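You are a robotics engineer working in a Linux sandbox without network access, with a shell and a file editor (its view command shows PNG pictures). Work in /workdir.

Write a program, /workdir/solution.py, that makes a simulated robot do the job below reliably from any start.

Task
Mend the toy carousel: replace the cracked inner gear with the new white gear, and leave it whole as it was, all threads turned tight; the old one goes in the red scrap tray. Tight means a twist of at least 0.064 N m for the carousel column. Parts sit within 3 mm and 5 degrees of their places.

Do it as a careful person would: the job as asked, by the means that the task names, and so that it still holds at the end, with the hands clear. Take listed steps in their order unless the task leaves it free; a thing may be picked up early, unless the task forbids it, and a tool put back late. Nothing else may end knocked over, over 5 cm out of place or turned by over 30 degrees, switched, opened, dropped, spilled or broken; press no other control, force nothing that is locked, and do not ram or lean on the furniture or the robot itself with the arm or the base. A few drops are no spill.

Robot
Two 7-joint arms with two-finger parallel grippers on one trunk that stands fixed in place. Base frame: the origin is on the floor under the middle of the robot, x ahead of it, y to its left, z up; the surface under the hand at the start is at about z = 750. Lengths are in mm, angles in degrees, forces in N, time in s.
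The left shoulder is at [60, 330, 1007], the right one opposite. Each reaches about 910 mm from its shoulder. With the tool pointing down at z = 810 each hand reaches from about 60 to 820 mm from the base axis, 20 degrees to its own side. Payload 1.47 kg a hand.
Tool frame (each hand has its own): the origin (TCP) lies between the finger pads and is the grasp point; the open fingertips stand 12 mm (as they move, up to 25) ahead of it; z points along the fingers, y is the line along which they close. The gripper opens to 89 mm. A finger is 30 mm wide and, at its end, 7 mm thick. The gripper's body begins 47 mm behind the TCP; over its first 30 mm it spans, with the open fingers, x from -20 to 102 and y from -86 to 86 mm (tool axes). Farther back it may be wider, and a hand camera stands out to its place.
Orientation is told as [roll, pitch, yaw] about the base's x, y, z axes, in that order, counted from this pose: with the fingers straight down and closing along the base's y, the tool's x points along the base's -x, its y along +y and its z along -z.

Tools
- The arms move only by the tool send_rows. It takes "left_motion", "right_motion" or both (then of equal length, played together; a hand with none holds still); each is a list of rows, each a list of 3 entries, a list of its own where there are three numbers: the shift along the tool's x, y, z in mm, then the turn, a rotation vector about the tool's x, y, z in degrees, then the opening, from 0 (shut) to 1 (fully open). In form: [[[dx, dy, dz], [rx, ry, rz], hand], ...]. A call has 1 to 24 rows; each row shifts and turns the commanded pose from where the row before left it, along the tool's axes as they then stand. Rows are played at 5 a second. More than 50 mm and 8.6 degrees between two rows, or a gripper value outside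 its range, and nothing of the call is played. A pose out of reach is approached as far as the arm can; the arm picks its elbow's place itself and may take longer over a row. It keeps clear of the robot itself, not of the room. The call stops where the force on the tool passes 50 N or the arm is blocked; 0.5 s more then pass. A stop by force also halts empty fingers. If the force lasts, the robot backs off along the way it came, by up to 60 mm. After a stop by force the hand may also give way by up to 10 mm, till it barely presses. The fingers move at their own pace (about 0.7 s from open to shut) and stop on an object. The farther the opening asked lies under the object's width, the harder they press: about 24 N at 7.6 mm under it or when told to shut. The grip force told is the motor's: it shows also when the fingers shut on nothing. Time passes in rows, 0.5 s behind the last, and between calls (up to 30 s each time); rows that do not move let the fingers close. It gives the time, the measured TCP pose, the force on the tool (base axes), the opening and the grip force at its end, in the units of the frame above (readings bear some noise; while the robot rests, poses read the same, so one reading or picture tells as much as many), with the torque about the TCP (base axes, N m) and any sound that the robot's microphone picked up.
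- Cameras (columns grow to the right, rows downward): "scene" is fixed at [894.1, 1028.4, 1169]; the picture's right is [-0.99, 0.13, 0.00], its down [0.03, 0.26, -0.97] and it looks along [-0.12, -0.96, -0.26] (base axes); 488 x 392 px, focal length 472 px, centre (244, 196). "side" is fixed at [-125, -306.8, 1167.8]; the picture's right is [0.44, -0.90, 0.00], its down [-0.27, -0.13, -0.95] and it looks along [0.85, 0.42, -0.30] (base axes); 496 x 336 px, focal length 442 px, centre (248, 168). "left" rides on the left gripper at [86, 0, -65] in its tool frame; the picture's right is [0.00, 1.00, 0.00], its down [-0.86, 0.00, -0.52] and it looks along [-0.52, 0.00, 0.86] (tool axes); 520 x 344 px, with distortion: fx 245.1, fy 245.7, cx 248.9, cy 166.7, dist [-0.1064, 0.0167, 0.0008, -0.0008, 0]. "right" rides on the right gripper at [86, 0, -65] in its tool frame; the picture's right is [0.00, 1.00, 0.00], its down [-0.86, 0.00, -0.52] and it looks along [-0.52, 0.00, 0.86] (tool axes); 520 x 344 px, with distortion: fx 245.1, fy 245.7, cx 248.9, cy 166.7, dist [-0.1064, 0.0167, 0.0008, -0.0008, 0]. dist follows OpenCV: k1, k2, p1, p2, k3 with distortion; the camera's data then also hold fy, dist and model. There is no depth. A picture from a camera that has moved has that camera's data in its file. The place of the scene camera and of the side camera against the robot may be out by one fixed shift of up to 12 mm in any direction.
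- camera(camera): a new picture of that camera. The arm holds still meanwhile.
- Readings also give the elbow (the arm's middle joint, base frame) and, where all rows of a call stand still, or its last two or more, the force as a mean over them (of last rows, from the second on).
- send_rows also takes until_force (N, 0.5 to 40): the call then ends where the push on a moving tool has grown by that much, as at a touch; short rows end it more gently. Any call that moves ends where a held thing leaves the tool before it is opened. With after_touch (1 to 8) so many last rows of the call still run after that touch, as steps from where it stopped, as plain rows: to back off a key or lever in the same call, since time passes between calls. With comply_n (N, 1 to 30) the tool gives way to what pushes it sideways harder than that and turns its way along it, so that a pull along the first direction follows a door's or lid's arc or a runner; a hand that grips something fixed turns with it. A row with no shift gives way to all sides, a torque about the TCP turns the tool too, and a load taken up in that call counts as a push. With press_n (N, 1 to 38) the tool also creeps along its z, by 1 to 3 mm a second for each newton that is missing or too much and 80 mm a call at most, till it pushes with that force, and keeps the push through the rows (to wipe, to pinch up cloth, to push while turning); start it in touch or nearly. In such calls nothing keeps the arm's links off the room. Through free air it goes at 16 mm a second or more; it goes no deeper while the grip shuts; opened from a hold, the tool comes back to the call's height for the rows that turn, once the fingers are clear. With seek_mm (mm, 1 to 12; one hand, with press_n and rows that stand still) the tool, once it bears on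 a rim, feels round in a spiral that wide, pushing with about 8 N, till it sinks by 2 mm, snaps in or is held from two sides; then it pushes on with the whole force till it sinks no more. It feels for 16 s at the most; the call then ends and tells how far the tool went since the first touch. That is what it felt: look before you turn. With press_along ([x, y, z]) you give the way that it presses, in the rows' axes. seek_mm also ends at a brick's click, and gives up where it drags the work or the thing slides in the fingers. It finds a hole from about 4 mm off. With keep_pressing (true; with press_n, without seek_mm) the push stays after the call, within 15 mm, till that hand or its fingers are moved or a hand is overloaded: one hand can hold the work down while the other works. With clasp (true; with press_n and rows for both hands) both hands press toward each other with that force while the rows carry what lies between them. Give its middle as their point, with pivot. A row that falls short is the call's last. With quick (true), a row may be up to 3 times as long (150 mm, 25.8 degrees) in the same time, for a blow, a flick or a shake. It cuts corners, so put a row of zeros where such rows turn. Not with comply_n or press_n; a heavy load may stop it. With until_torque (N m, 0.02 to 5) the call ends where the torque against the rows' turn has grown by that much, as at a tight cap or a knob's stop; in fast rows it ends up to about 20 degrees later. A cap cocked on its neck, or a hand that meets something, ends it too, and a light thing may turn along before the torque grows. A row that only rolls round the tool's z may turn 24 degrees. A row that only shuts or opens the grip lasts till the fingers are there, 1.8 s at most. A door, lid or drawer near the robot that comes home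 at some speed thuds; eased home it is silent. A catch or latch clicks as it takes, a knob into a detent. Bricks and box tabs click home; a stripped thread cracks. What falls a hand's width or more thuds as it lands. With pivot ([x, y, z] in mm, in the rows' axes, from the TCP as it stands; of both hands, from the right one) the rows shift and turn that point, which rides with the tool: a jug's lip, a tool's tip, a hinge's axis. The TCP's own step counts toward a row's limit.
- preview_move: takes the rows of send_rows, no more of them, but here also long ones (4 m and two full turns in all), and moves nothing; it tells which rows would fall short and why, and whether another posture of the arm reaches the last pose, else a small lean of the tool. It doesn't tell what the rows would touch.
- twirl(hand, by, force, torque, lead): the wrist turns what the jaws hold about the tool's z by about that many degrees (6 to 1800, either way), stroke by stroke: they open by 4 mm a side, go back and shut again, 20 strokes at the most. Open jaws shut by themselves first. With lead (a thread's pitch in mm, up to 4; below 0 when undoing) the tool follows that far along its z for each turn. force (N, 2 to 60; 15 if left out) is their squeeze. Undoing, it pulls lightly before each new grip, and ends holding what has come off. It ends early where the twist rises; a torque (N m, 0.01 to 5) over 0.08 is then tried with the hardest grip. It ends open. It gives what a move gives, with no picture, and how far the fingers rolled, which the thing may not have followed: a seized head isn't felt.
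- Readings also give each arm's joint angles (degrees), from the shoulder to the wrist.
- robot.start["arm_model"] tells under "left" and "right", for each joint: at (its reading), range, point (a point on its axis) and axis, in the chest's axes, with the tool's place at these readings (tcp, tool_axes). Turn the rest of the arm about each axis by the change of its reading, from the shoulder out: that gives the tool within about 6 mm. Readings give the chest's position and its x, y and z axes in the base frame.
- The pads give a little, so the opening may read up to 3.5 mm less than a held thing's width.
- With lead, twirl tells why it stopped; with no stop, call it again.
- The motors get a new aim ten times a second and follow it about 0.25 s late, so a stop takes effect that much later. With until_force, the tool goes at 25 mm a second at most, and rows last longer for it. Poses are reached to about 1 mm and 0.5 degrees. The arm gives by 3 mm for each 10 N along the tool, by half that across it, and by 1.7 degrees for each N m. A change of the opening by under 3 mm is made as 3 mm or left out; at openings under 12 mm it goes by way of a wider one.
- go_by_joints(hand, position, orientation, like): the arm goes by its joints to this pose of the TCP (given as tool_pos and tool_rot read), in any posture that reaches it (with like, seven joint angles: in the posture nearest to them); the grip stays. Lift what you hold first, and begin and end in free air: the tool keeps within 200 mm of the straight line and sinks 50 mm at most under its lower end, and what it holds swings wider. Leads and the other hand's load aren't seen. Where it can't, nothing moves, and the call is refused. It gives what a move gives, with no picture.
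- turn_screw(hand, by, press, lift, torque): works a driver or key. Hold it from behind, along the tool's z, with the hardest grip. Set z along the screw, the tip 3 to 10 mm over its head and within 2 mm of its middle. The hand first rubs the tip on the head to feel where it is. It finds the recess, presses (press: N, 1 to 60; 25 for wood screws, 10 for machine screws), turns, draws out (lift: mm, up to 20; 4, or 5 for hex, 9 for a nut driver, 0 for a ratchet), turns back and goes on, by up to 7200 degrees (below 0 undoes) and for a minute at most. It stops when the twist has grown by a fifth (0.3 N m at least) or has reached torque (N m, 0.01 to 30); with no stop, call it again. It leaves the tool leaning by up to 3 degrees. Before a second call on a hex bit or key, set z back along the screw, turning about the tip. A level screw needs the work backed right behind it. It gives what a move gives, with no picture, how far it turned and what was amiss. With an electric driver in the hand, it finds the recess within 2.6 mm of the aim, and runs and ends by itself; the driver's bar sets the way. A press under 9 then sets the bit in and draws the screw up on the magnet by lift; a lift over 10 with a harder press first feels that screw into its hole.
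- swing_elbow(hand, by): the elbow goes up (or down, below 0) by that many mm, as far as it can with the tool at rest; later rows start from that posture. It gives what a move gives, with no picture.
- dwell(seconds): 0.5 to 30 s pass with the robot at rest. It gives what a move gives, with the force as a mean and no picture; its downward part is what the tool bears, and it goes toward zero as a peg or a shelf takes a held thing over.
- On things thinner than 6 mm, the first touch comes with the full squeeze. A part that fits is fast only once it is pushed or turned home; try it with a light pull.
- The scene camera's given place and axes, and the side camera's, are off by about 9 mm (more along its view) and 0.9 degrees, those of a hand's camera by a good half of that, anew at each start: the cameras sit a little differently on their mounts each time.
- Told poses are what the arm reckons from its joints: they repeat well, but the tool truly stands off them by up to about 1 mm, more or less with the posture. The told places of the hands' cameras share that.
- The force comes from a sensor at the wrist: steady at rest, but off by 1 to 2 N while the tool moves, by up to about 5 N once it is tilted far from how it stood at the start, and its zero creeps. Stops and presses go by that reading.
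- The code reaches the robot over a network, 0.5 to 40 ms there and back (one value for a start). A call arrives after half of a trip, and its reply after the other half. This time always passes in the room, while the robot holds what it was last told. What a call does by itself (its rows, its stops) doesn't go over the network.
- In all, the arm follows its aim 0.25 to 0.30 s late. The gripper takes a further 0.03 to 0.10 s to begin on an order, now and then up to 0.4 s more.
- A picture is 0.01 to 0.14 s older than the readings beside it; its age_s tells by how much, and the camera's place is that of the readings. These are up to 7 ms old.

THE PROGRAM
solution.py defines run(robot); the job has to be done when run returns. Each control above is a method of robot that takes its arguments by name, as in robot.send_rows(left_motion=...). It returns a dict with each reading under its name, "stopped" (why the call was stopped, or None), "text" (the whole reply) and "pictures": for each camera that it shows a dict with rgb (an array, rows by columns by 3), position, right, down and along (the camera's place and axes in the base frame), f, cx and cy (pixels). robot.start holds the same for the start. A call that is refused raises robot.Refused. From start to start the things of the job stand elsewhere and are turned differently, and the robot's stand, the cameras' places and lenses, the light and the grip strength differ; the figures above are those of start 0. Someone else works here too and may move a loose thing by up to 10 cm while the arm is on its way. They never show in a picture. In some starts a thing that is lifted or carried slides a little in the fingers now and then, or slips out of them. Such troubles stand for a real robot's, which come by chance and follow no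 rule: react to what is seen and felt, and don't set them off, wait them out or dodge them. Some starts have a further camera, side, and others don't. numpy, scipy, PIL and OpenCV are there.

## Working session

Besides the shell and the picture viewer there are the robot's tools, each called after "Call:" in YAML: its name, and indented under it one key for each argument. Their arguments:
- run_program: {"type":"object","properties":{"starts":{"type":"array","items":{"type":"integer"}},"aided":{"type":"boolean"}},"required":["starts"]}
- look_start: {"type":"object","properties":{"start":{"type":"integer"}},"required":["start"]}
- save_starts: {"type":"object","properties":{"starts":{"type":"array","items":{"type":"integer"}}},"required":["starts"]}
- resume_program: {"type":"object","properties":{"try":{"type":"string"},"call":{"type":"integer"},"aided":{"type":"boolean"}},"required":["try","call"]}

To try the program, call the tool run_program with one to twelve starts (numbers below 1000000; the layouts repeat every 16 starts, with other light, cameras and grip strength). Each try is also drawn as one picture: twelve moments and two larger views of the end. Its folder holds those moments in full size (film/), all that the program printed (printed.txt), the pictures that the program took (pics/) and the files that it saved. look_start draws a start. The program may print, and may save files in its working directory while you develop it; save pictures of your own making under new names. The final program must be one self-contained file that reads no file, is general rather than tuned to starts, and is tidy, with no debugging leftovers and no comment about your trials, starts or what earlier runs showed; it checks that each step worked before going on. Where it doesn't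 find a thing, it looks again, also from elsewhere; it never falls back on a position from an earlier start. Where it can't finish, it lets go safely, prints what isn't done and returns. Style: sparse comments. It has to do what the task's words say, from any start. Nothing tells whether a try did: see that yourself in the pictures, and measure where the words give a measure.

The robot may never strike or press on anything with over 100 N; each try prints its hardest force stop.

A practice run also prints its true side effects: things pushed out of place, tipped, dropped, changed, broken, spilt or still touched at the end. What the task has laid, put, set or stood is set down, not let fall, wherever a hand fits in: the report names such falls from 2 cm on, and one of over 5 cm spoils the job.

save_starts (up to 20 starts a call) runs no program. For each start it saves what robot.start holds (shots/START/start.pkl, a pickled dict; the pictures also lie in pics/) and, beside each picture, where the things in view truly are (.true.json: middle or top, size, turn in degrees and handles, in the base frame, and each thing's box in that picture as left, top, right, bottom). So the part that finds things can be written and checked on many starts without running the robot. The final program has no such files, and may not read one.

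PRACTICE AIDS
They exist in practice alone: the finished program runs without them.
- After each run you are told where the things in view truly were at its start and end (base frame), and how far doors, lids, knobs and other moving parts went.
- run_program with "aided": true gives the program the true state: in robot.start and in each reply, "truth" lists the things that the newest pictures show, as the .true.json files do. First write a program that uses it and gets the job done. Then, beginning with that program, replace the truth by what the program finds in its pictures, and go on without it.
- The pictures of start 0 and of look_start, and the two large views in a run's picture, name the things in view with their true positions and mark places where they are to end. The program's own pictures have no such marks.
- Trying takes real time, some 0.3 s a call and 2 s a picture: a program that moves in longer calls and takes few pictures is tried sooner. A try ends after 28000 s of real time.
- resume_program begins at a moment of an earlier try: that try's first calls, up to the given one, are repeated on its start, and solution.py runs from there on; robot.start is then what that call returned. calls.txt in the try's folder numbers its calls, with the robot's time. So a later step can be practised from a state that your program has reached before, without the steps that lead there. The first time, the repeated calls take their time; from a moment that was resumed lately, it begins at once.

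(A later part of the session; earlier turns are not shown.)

```bash
cd /workdir; ls; wc -l src/*.py; ls runs | tail -5; cat dev/mkdev.py; cat dev/tail.py
```

```text
dev
pics
runs
shots
solution.py
src
start0
   86 src/a_head.py
  155 src/b_parts.py
  254 src/c_view.py
  126 src/d_scene.py
  160 src/e_arm.py
  911 src/f_job.py
 1692 total
046_start144
046_start145
046_start146
047_start143
048_start143
# usage: mkdev.py [state file|-] [extra file]
import sys,glob,base64
core=''.join(open(f).read() for f in sorted(glob.glob('/workdir/src/*.py')))
open('/workdir/dev/core.py','w').write(core)
st=sys.argv[1] if len(sys.argv)>1 else '-'
r=repr(base64.b64encode(open(st,'rb').read()).decode()) if st!='-' else 'None'
ex=''.join(open(f).read() for f in sys.argv[2:])
open('/workdir/solution.py','w').write(core+open('/workdir/dev/tail.py').read()+f'RESUME = {r}\n'+ex)
compile(open('/workdir/solution.py').read(),'s','exec')


# ================= development only =================
import time as _time, pickle as _pickle, traceback as _tb, base64 as _b64, zlib as _zlib, io as _io
_F = open('log.txt', 'w', buffering=1)
_T = open('truth.txt', 'w', buffering=1)
def L(*a): print(*a, file=_F)
def f1(v, n=1): return '[' + ' '.join(f'{x:.{n}f}' for x in np.ravel(v)) + ']'
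_NAMES = {'carousel base': BASE, 'white gear': NEW_GEAR, 'carousel cover': COVER, 'horse platform': PLATFORM, 'striped canopy': CANOPY,
          'carousel column': COLUMN, 'scrap tray': TRAY, 'red scrap tray': TRAY, 'blue spares dish': DISH}
_ALL = {p.name: p for p in (BASE, OLD_GEAR, NEW_GEAR, WHEEL, COVER, PLATFORM, COLUMN, CANOPY, TRAY, DISH)}
def _part(name):
    if name in _NAMES: return _NAMES[name]
    if 'cracked' in name: return OLD_GEAR
    if 'wheel' in name and 'rear' not in name and 'front' not in name: return WHEEL
class Spy:
    def __init__(s, robot, n0=0):
        s.r = robot; s.start = robot.start; s.Refused = robot.Refused; s.n = n0; s.truth = {}; s.job = None; s.fresh = set(); s.names = set()
    def __getattr__(s, name):
        def call(**k):
            r = getattr(s.r, name)(**k); s.n += 1
            h = 'left' if 'left_motion' in k else 'right' if 'right_motion' in k else k.get('hand', k.get('camera', 'left'))
            if h not in ('left', 'right'): h = 'left'
            rows = k.get(h + '_motion')
            o = ' '.join(f'{a}={b}' for a, b in k.items() if 'motion' not in a and a not in ('press_along', 'camera'))
            g = lambda a: r.get(h + '_' + a, np.nan)
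            snd = [l for l in r['text'].split('\n') if any(w in l.lower() for w in ('sound', 'heard', 'micro', 'short', 'thud', 'click', 'crack ', 'cracks'))]
            if name == 'camera':
                L(f'#{s.n} pic {h}')
                s.fresh = set()
                for t in r.get('truth', []):
                    p = _part(t['name'])
                    if p and 'centre' in t: s.truth[p] = t; s.fresh.add(p)
                    elif t['name'] not in s.names: s.names.add(t['name']); L('  other', t['name'])
                j = s.job
                _T.write(repr((s.n, {p.name: s.truth[p] for p in s.fresh}, r.get(h + '_grip_width'), j.load.part.name if j and j.load else None)) + '\n')
                if j and j.load and j.load.part in s.fresh:
                    t = s.truth[j.load.part]; p = j.load_pose(); A = j.arm.axes
                    mid = placed(np.array([0, 0, (63 if j.load.part is PLATFORM else j.load.part.height) / 2]), p)
                    L(f'   INHAND {j.load.part.name} true-model(tool) {f1((np.array(t["centre"]) - mid) @ A)} tilt {t.get("tilt")} model lean {lean(p):.1f}')
            else:
                L(f'#{s.n} t{r["time_s"]:.0f} {name if name != "send_rows" else ""}{h[0]}{len(rows) if rows else ""} {o} p{f1(g("tool_pos"))} r{f1(g("tool_rot"))} F{f1(g("force"))} T{f1(g("ft_torque"), 3)} w{g("grip_width")} f{g("finger_force")}',
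                  ('STOP ' + r['stopped'].split('): ')[-1][:90].replace('the force on the tool changed by as much', 'TOUCH')) if r['stopped'] else '', ' | '.join(snd)[:200])
                if name == 'twirl': L(r['text'][:500])
            return r
        return call
def _wrap(name):
    f = getattr(Job, name)
    def g(self, *a, **k):
        L(f'> {name}', *[x.name for x in a if isinstance(x, (Part, Arm))])
        return f(self, *a, **k)
    setattr(Job, name, g)
for _n in ('find_carousel calibrate hover grasp set_down scrap regrip unscrew tighten fetch line_up slide_on search back_off stow '
           'recover give_up inspect visit snug column_holds visit_tray stand_up').split():
    if hasattr(Job, _n): _wrap(_n)
_see = Job.see
def _see2(self, view, part, radius, *a, **k):
    before = self.pose[part].copy(); ok = _see(self, view, part, radius, *a, **k); p = self.pose[part]; t = SPY.truth.get(part) if part in SPY.fresh else None
    L(f'   see {part.name} {ok} {f1(p[:4])} moved {norm(p[:2] - before[:2]):.1f}', f'ERR {f1(p[:2] - t["centre"][:2])} true {t["centre"]} yaw {t.get("yaw")} tilt {t.get("tilt")}' if t else '')
    return ok
Job.see = _see2
_ho = height_over
def height_over(*a):
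    r = _ho(*a); L(f'   drop {SLIDE - r[0]:.1f} match {r[1]:.2f}' if a[3] == SLIDE + 2 else f'   height_over {r[0]:.1f} score {r[1]:.2f}'); return r
_still = still_there
def still_there(*a):
    r = _still(*a); L('   still_there', r); return r
_matches = matches
def matches(view, shape, guess, radius, *a, **k):
    r = _matches(view, shape, guess, radius, *a, **k)
    if radius > 130: L('     matches', *[f'{f1(p[:3], 0)} {s:.2f}' for p, s in r])
    return r
_spot = spot
def spot(view, shape, guess, radius, *a, **k):
    t = _time.process_time(); r = _spot(view, shape, guess, radius, *a, **k); L(f'     spot {shape[0].paint} r{radius} {f1(r[0])} score {r[1]:.2f} {_time.process_time() - t:.1f}s'); return r
class _P(_pickle.Pickler):
    def persistent_id(s, o):
        if isinstance(o, Part): return 'P' + o.name
        if isinstance(o, Spy): return 'S'
        if isinstance(o, View): return 'V'
    def reducer_override(s, o):
        if isinstance(o, type) and o.__name__ in ('Job', 'Arm', 'Load', 'TableMap'): return str, ('CLS' + o.__name__,)
        return NotImplemented
def _state(job):
    def conv(o):
        if isinstance(o, Part): return ('PART', o.name)
        if isinstance(o, Arm): return ('ARM', o.name)
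        if isinstance(o, (Load, TableMap)): return ('OBJ', type(o).__name__, conv({k: v for k, v in vars(o).items() if k != 'views'}))
        if isinstance(o, dict): return {conv(k): conv(v) for k, v in o.items()}
        if isinstance(o, list): return [conv(v) for v in o]
        if isinstance(o, set): return {conv(v) for v in o}
        return o
    return (conv({k: v for k, v in vars(job).items() if k not in ('start_views', 'arms', 'robot', 'steps', 'survey')}),
            [{k: v for k, v in vars(a).items() if k not in ('robot', 'readings')} for a in job.arms])
def _restore(job, state):
    def conv(o):
        if isinstance(o, tuple) and o and isinstance(o[0], str):
            if o[0] == 'PART': return _ALL[o[1]]
            if o[0] == 'ARM': return job.arms[o[1] == 'right']
            if o[0] == 'OBJ':
                x = object.__new__(globals()[o[1]]); vars(x).update(conv(o[2])); return x
        if isinstance(o, dict): return {conv(k): conv(v) for k, v in o.items()}
        if isinstance(o, list): return [conv(v) for v in o]
        if isinstance(o, set): return {conv(v) for v in o}
        return o
    vars(job).update(conv(state[0]))
    for a, d in zip(job.arms, state[1]): vars(a).update(d)
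def snap(job, tag):
    L(f'=== {tag} at call {SPY.n}')
    open(f'state_{SPY.n}.bin', 'wb').write(_zlib.compress(_pickle.dumps((SPY.n, tag, _state(job)))))
_insist = Job.insist
_SKIP = [None]
def _insist2(self, step, part):
    tag = f'{step.__name__ if step.__name__ != "g" else "scrap"} {part.name}'
    if _SKIP[0] and _SKIP[0] != tag: return
    _SKIP[0] = None
    snap(self, tag)
    return _insist(self, step, part)
Job.insist = _insist2
_print = print
_COUNT = [0]
MAXMIS = 4
def print(*a, **k):
    if 'file' not in k:
        _print('PRINT', *a, file=_F)
        if 'again' in str(a[0]):
            _COUNT[0] += 1
            if _COUNT[0] > MAXMIS: raise SystemError('dev limit: ' + a[0])
    _print(*a, **k)
_init = Job.__init__
def _init2(self, robot):
    _init(self, robot); SPY.job = self
    if RESUME:
        SPY.n, _SKIP[0], state = _pickle.loads(_zlib.decompress(_b64.b64decode(RESUME)))
        _restore(self, state); self.survey = lambda: None
Job.__init__ = _init2
_run = run
def run(robot):
    global SPY
    SPY = Spy(robot)
    if RESUME and 'arm_model' not in robot.start: robot.start['arm_model'] = {n: {'point': [[60, y, 0]]} for n, y in (('left', 330), ('right', -330))}
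    if RESUME: robot.start.setdefault('pictures', {})
    try:
        (EXPERIMENT if 'EXPERIMENT' in globals() else _run)(SPY)
    except Exception:
        L(_tb.format_exc()); _print(_tb.format_exc()[-120:])
```

```bash
cd /workdir; cat src/a_head.py src/e_arm.py; cat dev/x_drop2.py
```

```text
"""Mend the toy carousel: take it apart, swap the cracked gear for the white one, rebuild it."""
from contextlib import suppress
from dataclasses import dataclass
from itertools import chain, islice

import cv2
import numpy as np
from scipy import ndimage
from scipy.optimize import least_squares
from scipy.spatial.transform import Rotation

TABLE = 750.0
FULL_OPEN = 88.7
DOWN = np.diag([-1.0, 1.0, -1.0])


class Stuck(Exception):
    pass


def wrap(angle, period=360.0):
    return (angle + period / 2) % period - period / 2


def norm(v):
    return np.linalg.norm(v, axis=-1)


def at(xy, z):
    return np.array([xy[0], xy[1], z], float)


def heading(degrees):
    a = np.radians(degrees)
    return np.stack([np.cos(a), np.sin(a)], -1)


def bearing(v):
    return np.degrees(np.arctan2(v[..., 1], v[..., 0]))


def circle(radius, z, degrees):
    xy = radius * heading(degrees)
    return np.concatenate([xy, np.full(xy.shape[:-1] + (1,), float(z))], -1)


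def grid(centre, half, step):
    ticks = step * np.arange(-(half // step), half // step + 1)
    return np.stack(np.meshgrid(ticks, ticks, indexing="ij"), -1).reshape(-1, 2) + centre[:2]


def ramp(x, zero, one):
    return np.clip((x - zero) / (one - zero), 0, 1)


def tool_axes(roll, pitch, yaw):
    return Rotation.from_euler("xyz", [roll, pitch, yaw], degrees=True).as_matrix() @ DOWN


# A part's pose is [x, y, z of its foot, yaw, lean about x, lean about y].
def upright(xy, z, yaw=0.0):
    return np.array([xy[0], xy[1], z, yaw, 0, 0], float)


def pose_axes(pose):
    spin, tip = Rotation.from_rotvec([(0, 0, pose[3]), (*pose[4:], 0)], degrees=True).as_matrix()
    return tip @ spin


def pose_of(foot, axes):
    tip = np.degrees(np.arccos(np.clip(axes[2, 2], -1, 1))) * heading(bearing(axes[:, 2]) + 90)
    return np.r_[foot, bearing(pose_axes(np.r_[foot, 0, tip]).T @ axes[:, 0]), tip]


def placed(points, pose):
    return points @ pose_axes(pose).T + pose[:3]


def lean(pose):
    return norm(pose[4:])


def tipped(pose):
    return lean(pose) > 6


# ---------------------------------------------------------------- an arm

class Mishap(Exception):
    """A step went wrong in a way that a new attempt can mend."""


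class Arm:
    """One arm. Its tool is set by a yaw and a tilt; a tilt points the fingers toward the camera's side."""
    STRETCH = 643.0
    TWIST = 110.0
    CAMERA = np.array([86.0, 0, -65])

    def __init__(self, robot, name, readings):
        self.robot, self.name, self.readings = robot, name, readings
        self.side = 1 if name == "left" else -1
        self.shoulder = np.add(readings["chest position"], robot.start["arm_model"][name]["point"][0])
        self.mount, self.gains = np.zeros(6), np.ones(3)
        self.asked = self.opening
        self.posture = self.read("joint angles")[:6].tolist() + [0.0]
        self.sync()

    def read(self, what):
        return np.array(self.readings[f"{self.name}_{what}"], float)

    @property
    def tcp(self):
        return self.read("tool_pos")

    @property
    def axes(self):
        return tool_axes(*self.read("tool_rot"))

    @property
    def opening(self):
        return float(self.read("grip_width"))

    @property
    def flipped(self):
        """Whether the wrist is bent the other way, as a steep tilt can leave it."""
        return self.read("joint angles")[5] * self.posture[5] < 0

    def call(self, control, **arguments):
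        reply = getattr(self.robot, control)(**arguments)
        self.readings.update(reply)
        return reply

    def sync(self):
        """Take the measured pose as the one from which the next rows start."""
        self.aim, self.aim_axes = self.tcp, self.axes
        _, self.tilt, yaw = self.read("tool_rot")
        wound = self.outward(self.aim) + self.side * self.read("joint angles")[6]
        self.yaw = wound + wrap(yaw - wound)

    def outward(self, xy):
        """The yaw that has the camera away from the shoulder and the wrist in the middle of its range."""
        return bearing(xy[..., :2] - self.shoulder[:2]) + 180

    def radius(self, xy):
        return norm(xy[..., :2] - self.shoulder[:2])

    def spare(self, tcp, yaw, tilt):
        """How much farther the arm could stretch at this pose."""
        fingers = tool_axes(0, tilt, yaw)[:, 2]
        flange = tcp - 247 * fingers - self.shoulder
        along = flange @ fingers
        return self.STRETCH - np.hypot(along, np.sqrt(norm(flange) ** 2 - along ** 2) - 76)

    def cramped(self, xy, tilt):
        """By how much this place is too near the shoulder for a tilted hand."""
        return np.maximum(280 + 4 * max(tilt, 0) - self.radius(xy), 0)

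    def least_tilt(self, tcp, yaw):
        return next((tilt for tilt in range(0, 50, 5) if self.spare(tcp, yaw, tilt) > 0), 50)

    def nearest(self, tcp, yaw, tilt):
        """This place, drawn toward the shoulder until it is within reach."""
        inward = at(heading(self.outward(tcp)), 0)
        for _ in range(8):
            tcp = tcp + inward * max(0, -self.spare(tcp, yaw, tilt))
        return tcp

    def send(self, rows, **options):
        rows = [[list(map(float, shift)), list(map(float, turn)), float(np.clip(self.asked / FULL_OPEN, 0, 1))]
                for shift, turn in rows]
        for first in range(0, len(rows), 24):
            reply = self.call("send_rows", **{f"{self.name}_motion": rows[first:first + 24]}, **options)
            if reply["stopped"]:
                break
        return reply["stopped"]

    def move(self, tcp, yaw=None, tilt=None, step=40, **options):
        """Go in a straight line; gives the reason if it was stopped."""
        yaw = self.yaw if yaw is None else yaw
        tilt = self.tilt if tilt is None else tilt
        count = int(np.ceil(max(1, norm(tcp - self.aim) / step, np.hypot(yaw - self.yaw, tilt - self.tilt) / 7.5)))
        rows, place, axes = [], self.aim, self.aim_axes
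        for share in np.arange(1, count + 1) / count:
            next_yaw, next_tilt = self.yaw + share * (yaw - self.yaw), self.tilt + share * (tilt - self.tilt)
            next_place, next_axes = self.aim + share * (tcp - self.aim), tool_axes(0, next_tilt, next_yaw)
            if share < 1 and step > 20:
                next_place = self.nearest(next_place, next_yaw, next_tilt)
            pieces = int(norm(next_place - place) // 49.5) + 1
            rows += [((next_place - place) @ axes / pieces, (0, 0, 0))] * (pieces - 1)
            rows.append(((next_place - place) @ axes / pieces,
                         Rotation.from_matrix(axes.T @ next_axes).as_rotvec(degrees=True)))
            place, axes = next_place, next_axes
        stopped = self.send(rows, **options)
        if stopped or norm(self.tcp - tcp) > 4:
            self.sync()
            self.tilt = tilt if abs(self.tilt - tilt) < 1.5 else self.tilt
        else:
            drift = Rotation.from_matrix(axes.T @ self.axes).as_rotvec()
            self.aim, self.aim_axes = tcp + 0.3 * (self.tcp - tcp), axes @ Rotation.from_rotvec(0.3 * drift).as_matrix()
            self.yaw, self.tilt = yaw, tilt
        return stopped

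    def roll(self, by, rate=22, **options):
        """Turn about the fingers' own axis, counterclockwise as seen from above."""
        count = int(np.ceil(abs(by) / rate))
        stopped = self.send([((0, 0, 0), (0, 0, -by / count))] * count, **options)
        if stopped or options:
            tilt = self.tilt
            self.sync()
            self.tilt = tilt
        else:
            self.aim_axes = self.aim_axes @ Rotation.from_euler("z", -by, degrees=True).as_matrix()
            self.yaw += by
        return stopped

    def rest(self, rows=1, **options):
        return self.send([((0, 0, 0), (0, 0, 0))] * rows, **options)

    def twist(self):
        """The torque about the fingers' axis that resists a clockwise turn."""
        return -self.read("ft_torque") @ self.axes[:, 2]

    def grip(self, opening):
        self.asked = opening
        self.rest()

    def look(self):
        self.rest()
        picture = self.call("camera", camera=self.name)["pictures"][self.name]
        # placed by the tool's reading, so that seeing and moving share one frame
        view = View({**picture, "position": self.tcp + self.axes @ self.CAMERA}, self.mount, self.gains)
        view.hide_fingers(self.tcp, self.axes, self.opening)
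        return view


def hand_hull(opening):
    """Points on the outside of the hand, in the tool's axes."""
    side = opening / 2
    points = [(x, sign * y, z) for sign in (-1, 1)
              for half, y, z in ((15, side + 8, 24), (15, side + 14, 0), (20, side + 22, -20), (22, side + 45, -47),
                                 (40, 60, -75), (40, 30, -75)) for x in (-half, 0, half)]
    points += [(x, y, -47) for x in (65, 102) for y in (-25, 0, 25)]
    return np.vstack([points] + [circle(48, z, np.arange(0, 360, 30.0)) for z in (-100, -130, -165, -200)]
                     + [circle(55, -247, np.arange(0, 360, 30.0)) - (76, 0, 0)])


MAXMIS = 30
DROP_P = {'canopy': .3, 'column': .9, 'platform': .3, 'cover': .2, 'drive wheel': .4, 'cracked gear': .3, 'white gear': .4}
_D = {'left': None, 'done': set(), 'rng': None}
_close = Job.close_on
def _close2(self, part, yaw, tilt):
    _close(self, part, yaw, tilt)
    if _D['rng'] is None: _D['rng'] = np.random.default_rng(int(abs(self.pose[BASE][0] * 1000 + self.pose[BASE][1] * 77)))
    key = (len(self.steps), part.name)
    if key not in _D['done'] and not (part is COLUMN and part in self.built):
        _D['done'].add(key)
        _D['plan'] = _D['rng'].uniform(26, 100) if _D['rng'].random() < DROP_P[part.name] else None
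    _D['left'] = _D.get('plan'); _D['xy'] = self.arm.tcp[:2]
Job.close_on = _close2
_send = Arm.send
def _send2(self, rows, **options):
    job = SPY.job
    if _D['left'] is None or not job.load or options or job.load.part in job.built and job.steps[0][0] == 'fit': return _send(self, rows, **options)
    path = np.cumsum([norm(np.array(r[0], float)) for r in rows])
    if norm((self.aim + self.aim_axes @ np.sum([r[0] for r in rows], axis=0))[:2] - _D['xy']) > 25:
        _D['left'] = _D['plan'] = None; return _send(self, rows, **options)
    if path[-1] < _D['left']:
        _D['left'] -= path[-1]; return _send(self, rows, **options)
    i = int(np.argmax(path >= _D['left'])) + 1
    L(f'DROP {job.steps[0][0]} {job.load.part.name} after {_D["plan"]:.0f}')
    _D['left'] = _D['plan'] = None
    rows = (list(rows) + [((0, 0, 0), (0, 0, 0))])[:i + 1]
    out = [[list(map(float, s)), list(map(float, t)), float((self.asked if k < i else job.load.part.width + 7) / FULL_OPEN)] for k, (s, t) in enumerate(rows)]
    self.call('send_rows', **{f'{self.name}_motion': out[-24:]})
    return 'the held thing left the tool'
Arm.send = _send2
```

```bash
cd /workdir; sed -n 1,470p src/f_job.py
```

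```text
# ---------------------------------------------------------------- the job

TRAY, DISH = (Part(name, tuple(Ring(paint, 27, 0, 18, x=x, y=y) for x in (-30, 0, 30) for y in (-30, 0, 30)))
              for name, paint in (("scrap tray", "red"), ("spares dish", "blue")))
TRAY_FLOOR = 4.0
OUTER_PARTS = (CANOPY, COLUMN, PLATFORM, COVER, WHEEL)
GEARS = (OLD_GEAR, NEW_GEAR)
UPRIGHT_REACH = 708.0
THREAD_START = 101.3
THREAD_TURN = 1440.0
SLIDE = 24.0  # how far a load may slide down in the fingers and still be held
MISFIT = 4.5  # a part that stands this much too high is not on its seat
TIGHT = 0.064
TURNS = (0, -20, 20, -45, 45, -90, 90)
# the room that the hand needs around a small part
ELBOW_ROOM = {COLUMN: 32, WHEEL: 34, NEW_GEAR: 32, BASE: 80}


@dataclass
class Load:
    """A held part: its foot and axes in the tool's axes, and the tilt at which it is upright."""
    part: Part
    foot: np.ndarray
    axes: np.ndarray
    tilt: float
    drop: float = 0.0


class Job:
    def __init__(self, robot):
        readings = dict(robot.start)
        self.arms = [Arm(robot, name, readings) for name in ("left", "right")]
        self.start_views = [View(picture) for picture in robot.start["pictures"].values()]
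        self.arm = self.main = self.fetcher = self.arms[0]
        self.table = TABLE
        self.pose = {}
        self.built = [BASE, OLD_GEAR, WHEEL, COVER, PLATFORM, COLUMN, CANOPY]
        self.load = None
        self.idle_force = 0.0
        self.map = None
        self.home = None
        self.blocked = []
        self.lost = None
        self.undone = 0.0
        self.gear_tilt = 0
        self.plan = {}
        self.old_yaw = {}
        self.pin = np.array([PIN_RADIUS, 0, 0])
        self.steps = ([("take off", self.remove, part) for part in OUTER_PARTS] + [("scrap", self.scrap, OLD_GEAR)]
                      + [("fit", self.fit, part) for part in (NEW_GEAR,) + OUTER_PARTS[::-1]])

    # ------------------------------------------------------------ moving about

    def stow(self, arm):
        place = at(arm.shoulder[:2] + 300 * heading(30 * arm.side), 1120)
        arm.move(arm.nearest(at(arm.aim, max(arm.aim[2], 1040)), arm.yaw, arm.tilt))
        arm.asked = FULL_OPEN
        arm.move(place, arm.outward(place), 0)
        if arm.flipped:
            arm.call("go_by_joints", hand=arm.name, position=place.tolist(),
                     orientation=[0.0, 0.0, float(wrap(arm.outward(place)))], like=arm.posture)
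            arm.sync()

    def use(self, arm):
        if arm is not self.arm:
            self.stow(self.arm)
            self.arm = arm

    def obstacles(self, but=()):
        """Middle, radius and top of all that is known to stand on the table."""
        held = self.load.part if self.load else None
        things = [(placed(np.array([ring.x, ring.y, 0]), pose)[:2], ring.outer, pose[2] + ring.high)
                  for part, pose in self.pose.items() if part not in (*but, held) for ring in part.shape]
        if PLATFORM in self.pose and PLATFORM not in (*but, held):
            things.append((self.pose[PLATFORM][:2], HORSE_RADIUS + 8, self.pose[PLATFORM][2] + HORSE_HEIGHT))
        things += [(xy, 0, self.table + 100) for xy in (self.map.clutter[::5] if self.map else ())]
        return (np.array(column) for column in zip(*things))

    def clearance(self, tcp, yaw, tilt, part, opening=None):
        hull = hand_hull(opening or part.width + 20) @ tool_axes(0, tilt, yaw).T + tcp
        xy, radius, top = self.obstacles(but=(part, TRAY, DISH))
        return np.maximum(norm(hull[:, None, :2] - xy) - radius, hull[:, 2:] - top).min()

    def cruise_height(self, start, end):
        """The lowest height for the TCP at which hand and load pass over everything on the way."""
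        way = np.linspace(start[:2], end[:2], 30)
        xy, radius, top = self.obstacles()
        gap = norm(xy[:, None] - way).min(1) - radius
        hang, wide = (self.load.part.grip + SLIDE, self.load.part.radius + 12) if self.load else (34, 0)
        return max(top[gap < wide].max(initial=self.table + 10) + hang, top[gap < 70].max(initial=0) + 34,
                   top[gap < 130].max(initial=0) - 20)

    def go(self, tcp, yaw=None, tilt=None, step=40):
        stopped = self.arm.move(tcp, yaw, tilt, step)
        self.check_load()
        if stopped or norm(self.arm.tcp - tcp) > 12:
            raise Mishap(f"the hand did not get where it was sent ({stopped or 'out of reach'})")

    def travel(self, tcp, yaw, tilt):
        """Up, across and down to this pose, or as near to it as the arm reaches."""
        arm = self.arm
        tcp = arm.nearest(tcp, yaw, tilt)
        height = max(self.cruise_height(arm.aim, tcp), tcp[2])
        # the wrist cannot tilt inward while it is high up
        first_tilt, last_tilt = max(arm.tilt, 0), max(tilt, 0)
        if height > arm.aim[2] + 1:
            self.go(arm.nearest(at(arm.aim, height), arm.yaw, first_tilt), tilt=first_tilt)
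        if abs(yaw - arm.yaw) > 70 and abs(arm.tilt) < 1 and not self.load:
            arm.roll(np.clip(yaw - arm.outward(tcp), -Arm.TWIST, Arm.TWIST) + arm.outward(arm.aim) - arm.yaw + 0.01)
        self.go(arm.nearest(at(tcp, height), yaw, last_tilt), yaw, last_tilt, 30 if self.load else 45)
        if height > tcp[2] + 1 or tilt < 0:
            self.go(tcp, tilt=tilt, step=25)

    def lower(self, z, step=3):
        """Down until something is touched; tells whether it was."""
        stopped = self.arm.move(at(self.arm.aim, z), step=step, until_force=3)
        self.check_load()
        return bool(stopped)

    def settle(self, point, goal, tilt):
        """Bring this point of the tool over the goal, by the measured pose."""
        arm = self.arm
        for _ in range(3):
            if norm((arm.tcp + arm.axes @ point)[:2] - goal[:2]) < 0.35:
                break
            yaw = arm.yaw
            arm.sync()
            self.go(at(goal[:2] - (tool_axes(0, tilt, yaw) @ point)[:2], arm.tcp[2]), yaw, tilt)

    # ------------------------------------------------------------ getting to know the place

    def overlook(self, xy, z=1150):
        """Look straight down on a place from high up."""
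        arm = self.arm
        place = at(arm.shoulder[:2] - heading(arm.outward(xy)) * np.clip(arm.radius(xy) - 40, 380, 640), z)
        if self.pose:
            self.travel(place, arm.outward(place), 31)
        else:
            self.go(place, arm.outward(place), 31)
        return self.look()

    def look(self):
        view = self.arm.look()
        self.check_load()
        if self.load:
            self.measure_slide(view)
            view.hide_part(self.load.part, self.load_pose())
        return view

    def sweep(self, xy, offsets=(0, -250, 250)):
        arm = self.arm
        radius = np.clip(arm.radius(xy), 460, 640)
        for turn in np.degrees(np.divide(offsets, radius)):
            yield self.overlook(arm.shoulder[:2] - radius * heading(arm.outward(xy) + turn))

    def find_carousel(self):
        guess, strength = find_canopy(self.start_views)
        for arm in self.arms:
            self.stow(arm)
        places = [guess] * int(strength > 0.2) + [np.array([550.0, y]) for y in (150, 500, -200, -500)]
        for place in places:
            self.use(min(self.arms, key=lambda arm: arm.radius(place)))
            view = self.overlook(place)
            pose, score = spot(view, CANOPY.shape, upright(find_canopy([view])[0], TABLE + CANOPY.seat), 24, LOOSE)
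            if score > 0.5:
                self.pose[CANOPY] = upright(pose, TABLE + CANOPY.seat, pose[3])
                self.main = min(self.arms, key=lambda arm: arm.radius(pose))
                return
        raise Stuck("the carousel was not found")

    def calibrate(self, arm):
        """Look at the canopy from all sides to learn how this hand's camera sits; gives the views."""
        self.use(arm)
        for _ in range(3):
            xy, views, poses = self.pose[CANOPY][:2], [], []
            for view in self.calibration_views(xy):
                pose, score = spot(view, CANOPY.shape, self.pose[CANOPY], 120 if not views else 24, LOOSE)
                views.append(view)
                poses.append(pose if score > 0.5 else None)
                if score > 0.5:
                    self.pose[CANOPY] = upright(pose, self.pose[CANOPY][2], pose[3])
            good = [(view, pose) for view, pose in zip(views, poses) if pose is not None]
            if len(good) < 5 or poses[-1] is None:
                pose, score = spot(self.overlook(xy), CANOPY.shape, self.pose[CANOPY], 200)
                if score > 0.5:
                    self.pose[CANOPY] = pose
                continue
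            mount, pose, error = calibrate(*zip(*good))
            if error < 0.6:
                arm.mount, arm.gains = mount, white_balance([view for view, _ in good], pose)
                for view in views:
                    view.aim(arm.mount).tint(arm.gains)
                return views, pose
        raise Stuck("the hand camera could not be calibrated")

    def calibration_views(self, xy):
        arm = self.arm
        yield from self.sweep(xy)
        for twist, tilt, z in ((-100, 0, 1020), (0, 30, 1030), (100, 0, 1020), (0, 0, 1012)):
            xy = self.pose[CANOPY][:2]
            yaw = arm.outward(xy) + twist
            self.travel(at(xy, z), yaw, tilt)
            yield self.look()

    def survey(self):
        self.find_carousel()
        views, pose = self.calibrate(self.main)
        self.table = pose[2] - CANOPY.seat
        for part in self.built:
            self.pose[part] = upright(pose, self.table + part.seat, pose[3])
        for view in views:
            view.hide(np.vstack([circle(r, self.table + z, np.arange(0, 360, 10.0))
                                 for r, z in ((73, 0), (83, 75), (83, 172), (14, 225))]) + at(pose, 0))
        table_map = TableMap(views, pose[:2])
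        for tray, paint in ((TRAY, "red"), (DISH, "blue")):
            self.find_tray(tray, paint, views)
        self.pose[NEW_GEAR] = upright(self.pose[DISH], self.table + TRAY_FLOOR)
        table_map.measure([(self.pose[part][:2], 90) for part in (BASE, TRAY, DISH)])
        self.map = table_map
        helper = min(self.arms, key=lambda arm: arm.radius(self.pose[DISH]))
        self.fetcher = self.main
        if helper is not self.main and self.main.radius(self.pose[DISH]) > 800:
            self.calibrate(helper)
            self.fetcher = helper
            self.use(self.main)
            self.pose[CANOPY] = upright(pose, self.table + CANOPY.seat, pose[3])
        self.choose_spot(CANOPY)

    def find_tray(self, tray, paint, views):
        centre = self.pose[BASE][:2]
        for place in (None, *(centre + 300 * heading(self.arm.outward(centre) + turn) for turn in (90, 180, 270, 0))):
            if place is not None:
                views = [self.overlook(place)]
            found = TableMap(views, centre).trays(paint, loaded=tray is DISH)
            if found:
                self.pose[tray] = upright(found[0][0], self.table, found[0][1])
                return
        raise Stuck(f"the {tray.name} was not found")

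    # ------------------------------------------------------------ finding parts

    def guide(self):
        """The topmost part that is centred on the spindle."""
        return [part for part in self.built if part not in GEARS][-1]

    def shape_of(self, part):
        if part in self.built and part in (COLUMN, WHEEL):
            under = PLATFORM if part is COLUMN else BASE
            return part.shape + lifted(under, under.seat - part.seat)
        return part.shape

    def see(self, view, part, radius, least=0.25):
        """Find the part in this view near its last known place, and note where it is."""
        if part in GEARS and part in self.built:
            if not self.see(view, BASE, radius):
                return False
            pose, score = spot(view, part.shape, self.pose[part], 2)
            if score > 0.3 and norm(pose[:2] - self.pose[part][:2]) < 2.5:
                self.pose[part] = pose
            return True
        pose, score = spot(view, self.shape_of(part), self.pose[part], radius)
        if score < least:
            return False
        if part is BASE and not self.load:
            pose = self.with_base_yaw(view, pose)
        if part is PLATFORM or part is COLUMN and part in self.built:
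            yaw, plain = horse_yaw(view, upright(pose, pose[2] - (part.seat - PLATFORM.seat)))
            turned = wrap(yaw - self.pose[PLATFORM][3], 90)
            if plain > 0.05 and (part in self.built or abs(turned) > 14):
                self.pose[PLATFORM][3] += turned
                pose[3] = self.pose[part][3]
        self.note(part, pose)
        return True

    def with_base_yaw(self, view, pose):
        """The base's yaw is the bearing of the gear's pin; the motor's pinion beside it shows it."""
        shape = (MOTOR,) + (lifted(OLD_GEAR, OLD_GEAR.seat, PIN_RADIUS) if OLD_GEAR in self.built else ())
        tops = np.vstack([circle(0.6 * ring.outer, ring.high, np.arange(0, 360, 30.0)) + (ring.x, ring.y, 0)
                          for ring in shape if ring.paint == "tan"])
        tan, scores = view.paint("tan") * view.clear, []
        for yaw in np.arange(0, 360, 2.5):
            turned = upright(pose, pose[2], yaw)
            edges = likeness(view, outline_in(view, shape, turned), turned, np.zeros((1, 2)), 2.0)[0]
            scores.append(edges + view.sample(tan, view.project(placed(tops, turned))).mean() / 2)
        if max(scores) < 0.6:
            return pose
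        return refine(view, BASE.shape + shape, upright(pose, pose[2], 2.5 * np.argmax(scores)))[0]

    def note(self, part, pose):
        self.pose[part] = pose
        if part in self.built and not tipped(pose):
            for other in self.built:
                self.pose[other][:2] = pose[:2]
                if other in GEARS:
                    self.pose[other][:2] = placed(self.pin, upright(pose, 0, self.pose[BASE][3]))[:2]

    def guesses(self, part, xy):
        """The poses that the part may have with its middle over this place."""
        if part in self.built:
            return [upright(xy, *self.pose[part][2:4])]
        in_tray = any(norm(xy[:2] - self.pose[tray][:2]) < 45 for tray in (TRAY, DISH))
        level = self.table + TRAY_FLOOR * in_tray
        return [upright(xy, level, self.pose[part][3])] + part.fallen(xy, level)

    def inspect(self, part, turn=0):
        """Measure a part from close above its supposed place; tells whether it is there."""
        for _ in range(4):
            known = part.middle(self.pose[part])
            tcp, yaw = at(known, self.pose[part][2] + max(part.grip, 80) + 50), self.arm.outward(known) + turn
            while self.clearance(tcp, yaw, self.arm.least_tilt(tcp, yaw), part, FULL_OPEN) < 5:
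                tcp[2] += 15
            self.travel(tcp, yaw, self.arm.least_tilt(tcp, yaw))
            view = self.look()
            if part.topple and part not in self.built:
                fits = [spot(view, part.shape, guess, 24) for guess in self.guesses(part, known)]
                self.pose[part] = max(fits, key=lambda fit: fit[1])[0]
            if not self.see(view, part, 24, least=0.3):
                return False
            if norm(part.middle(self.pose[part]) - known) < 20:
                return True
        return False

    def sightings(self, view, part, last, others):
        """The places where a view from high up seems to show the part, the likeliest first."""
        for other in others:
            view.hide_part(other, self.pose[other])
        if part is COLUMN and part not in self.built:  # from afar its gold passes for wood
            return TableMap([view], last, 240).columns()
        shape = self.shape_of(part)
        fits = [fit for guess in self.guesses(part, last)[::2] for fit in matches(view, shape, guess, 250)]
        return [part.middle(pose)[:2] for pose, score in sorted(fits, key=lambda fit: -fit[1]) if score > 0.3]

    def search(self, part):
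        """Look for a missing part: at its last place, then wherever a view from high up shows something like it."""
        target = self.guide() if part in self.built else part
        last = self.pose[target].copy()
        others = [other for other in self.pose
                  if other is not target and not (target in self.built and other in self.built)
                  and not (target in GEARS and other in (TRAY, DISH))]
        taken = [(self.pose[other][:2], other.radius + 6) for other in others]
        self.arm.asked = FULL_OPEN
        views = self.sweep(last[:2], (0, -250, 250, -125, 125))
        for places in chain([[last[:2]]], (self.sightings(view, target, last[:2], others) for view in views)):
            fresh = (xy for xy in places if self.map.is_open(xy) and all(norm(xy - p) > r for p, r in taken))
            for xy in islice(fresh, 3):
                for turn in (0, 40):
                    self.note(target, self.guesses(target, xy)[0])
                    if self.inspect(target, turn):
                        return
                taken.append((xy, 15))
        self.note(target, last)
        raise Stuck(f"the {part.name} was not found")

    def visit(self, part):
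        if not self.inspect(part):
            self.search(part)

    def recover(self, part):
        """Find out where a part has got to that left the fingers: onto its seat or onto the table."""
        self.lost = part
        if part in self.built:
            self.built.remove(part)
        seat = upright(self.seat_of(part), self.table + part.seat, self.pose[part][3])
        if norm(self.pose[part][:2] - seat[:2]) < 60:
            above = max(part.entry + part.height, BASE.height) + 40
            self.travel(at(seat, self.table + above), self.arm.outward(seat), 0)
            view, most = self.look(), part.entry - part.seat
            high, score = height_over(view, part.shape, seat, most)
            pose = seat + (0, 0, high * (high > MISFIT), 0, 0, 0)
            askew, better = askew_over(view, part.shape, seat, most)
            if tipped(askew) and better > score + 0.12:
                pose, score = askew, better
            if score > 0.4:
                self.pose[part] = pose
                self.built.append(part)
        if part not in self.built:
            self.search(part)
        self.lost = None

    def stance(self, part):
        """The TCP, yaw and tilt for gripping the part where it stands."""
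        arm, pose = self.arm, self.pose[part]
        outward = arm.outward(pose)
        built_in = part in self.built
        if tipped(pose):
            turns = [np.clip(wrap(bearing(pose[4:]) + k - outward), -165, 165) for k in (90, 270)]
        elif part is PLATFORM:
            turns = [wrap(pose[3] + 45 + k - outward) for k in range(0, 360, 90)]
        elif part in GEARS and built_in:
            turns = [wrap(self.pose[BASE][3] + k - outward) for k in (0, 180)]
        else:
            turns = TURNS
        feet = [pose[:3] + (0, 0, part.entry - part.seat + 12 if built_in else 30)]
        if part is CANOPY:
            feet.append(at(self.plan[part], self.table + 30) if built_in
                        else at(self.pose[BASE], self.table + part.entry + 10))
        least = self.gear_tilt if part is NEW_GEAR else 0
        most = 60 if not built_in else 25 if part is CANOPY else 10 if part in GEARS else 0
        options = []
        for tilt in range(-25, 50, 5) if tipped(pose) else range(least, most + 1, 5):
            for turn in turns:
                yaw = outward + turn
                tcp = grip_point(part, pose, yaw, tilt)
                spare = min(arm.spare(foot + tcp - pose[:3], arm.outward(foot) + turn, tilt) for foot in feet)
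                if (abs(turn) <= Arm.TWIST or tipped(pose)) and spare > 0 and -1 < righted(pose, yaw, tilt) < 66:
                    tight = max(0, 14 - self.clearance(tcp, yaw, tilt, part)) + arm.cramped(tcp, tilt)
                    cost = 170 * (tilt != least) + abs(tilt) + abs(turn) / 10 + 12 * tight
                    options.append((cost - 6 * (abs(yaw - arm.yaw) < 15), tcp, yaw, tilt))
        if not options:
            raise Stuck(f"the {part.name} is out of reach")
        return min(options, key=lambda option: option[0])[1:]

    def hover(self, part):
        """Bring the open hand over the part, wherever it now is, and measure it."""
        if self.arm.flipped:
            self.stow(self.arm)
        for _ in range(5):
            tcp, yaw, tilt = self.stance(part)
            self.arm.asked = part.width + 20
            self.travel(tcp + (0, 0, 50), yaw, tilt)
            if not self.see(self.look(), part, 24):
                self.search(part)
                continue
            again, yaw_again, tilt_again = self.stance(part)
            if norm(again - tcp) < 10 and abs(yaw_again - yaw) < 12 and tilt_again == tilt:
                return again, yaw_again, tilt
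        raise Mishap(f"the {part.name} could not be approached")

    # ------------------------------------------------------------ gripping and setting down

    def holds(self, part):
        return abs(self.arm.opening - part.width) < 3.5 and self.arm.read("finger_force") > 4

    def pull(self):
        """How hard the load draws the hand down."""
        return self.idle_force - self.arm.read("force")[2]

    def load_pose(self):
        arm, load = self.arm, self.load
        return pose_of(arm.tcp + arm.axes @ load.foot, arm.axes @ load.axes)

    def check_load(self):
        if self.load and not self.holds(self.load.part):
            part, pose = self.load.part, self.load_pose()
            self.load, self.lost = None, part
            self.pose[part] = upright(pose, self.pose[part][2], pose[3])
            raise Mishap(f"the {part.name} slipped out of the fingers")

    def grasp(self, part):
        arm = self.arm
        tcp, yaw, tilt = self.hover(part)
        self.go(arm.nearest(at(tcp, arm.aim[2]), yaw, tilt), yaw, tilt)
        if arm.move(tcp, step=5, until_force=4):
            if arm.tcp[2] > tcp[2] + 7:
                raise Mishap(f"the fingers met something on their way to the {part.name}")
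            self.go(arm.tcp + (0, 0, 1.5))
        before = self.pose[part].copy()
        if not self.see(self.look(), part, 8) or norm(self.pose[part][:2] - before[:2]) > 6:
            raise Mishap(f"the {part.name} is no longer between the fingers")
        self.close_on(part, yaw, tilt)

    def close_on(self, part, yaw, tilt):
        arm, pose = self.arm, self.pose[part]
        self.settle(np.zeros(3), grip_point(part, pose, yaw, tilt), tilt)
        self.idle_force = arm.read("force")[2]
        arm.grip(part.width - 12)
        if not self.holds(part):
            raise Mishap(f"the fingers did not close on the {part.name}")
        foot = (pose[:3] - arm.tcp) @ arm.axes * (1, 0, 1)
        tilt = righted(pose, yaw, tilt)
```

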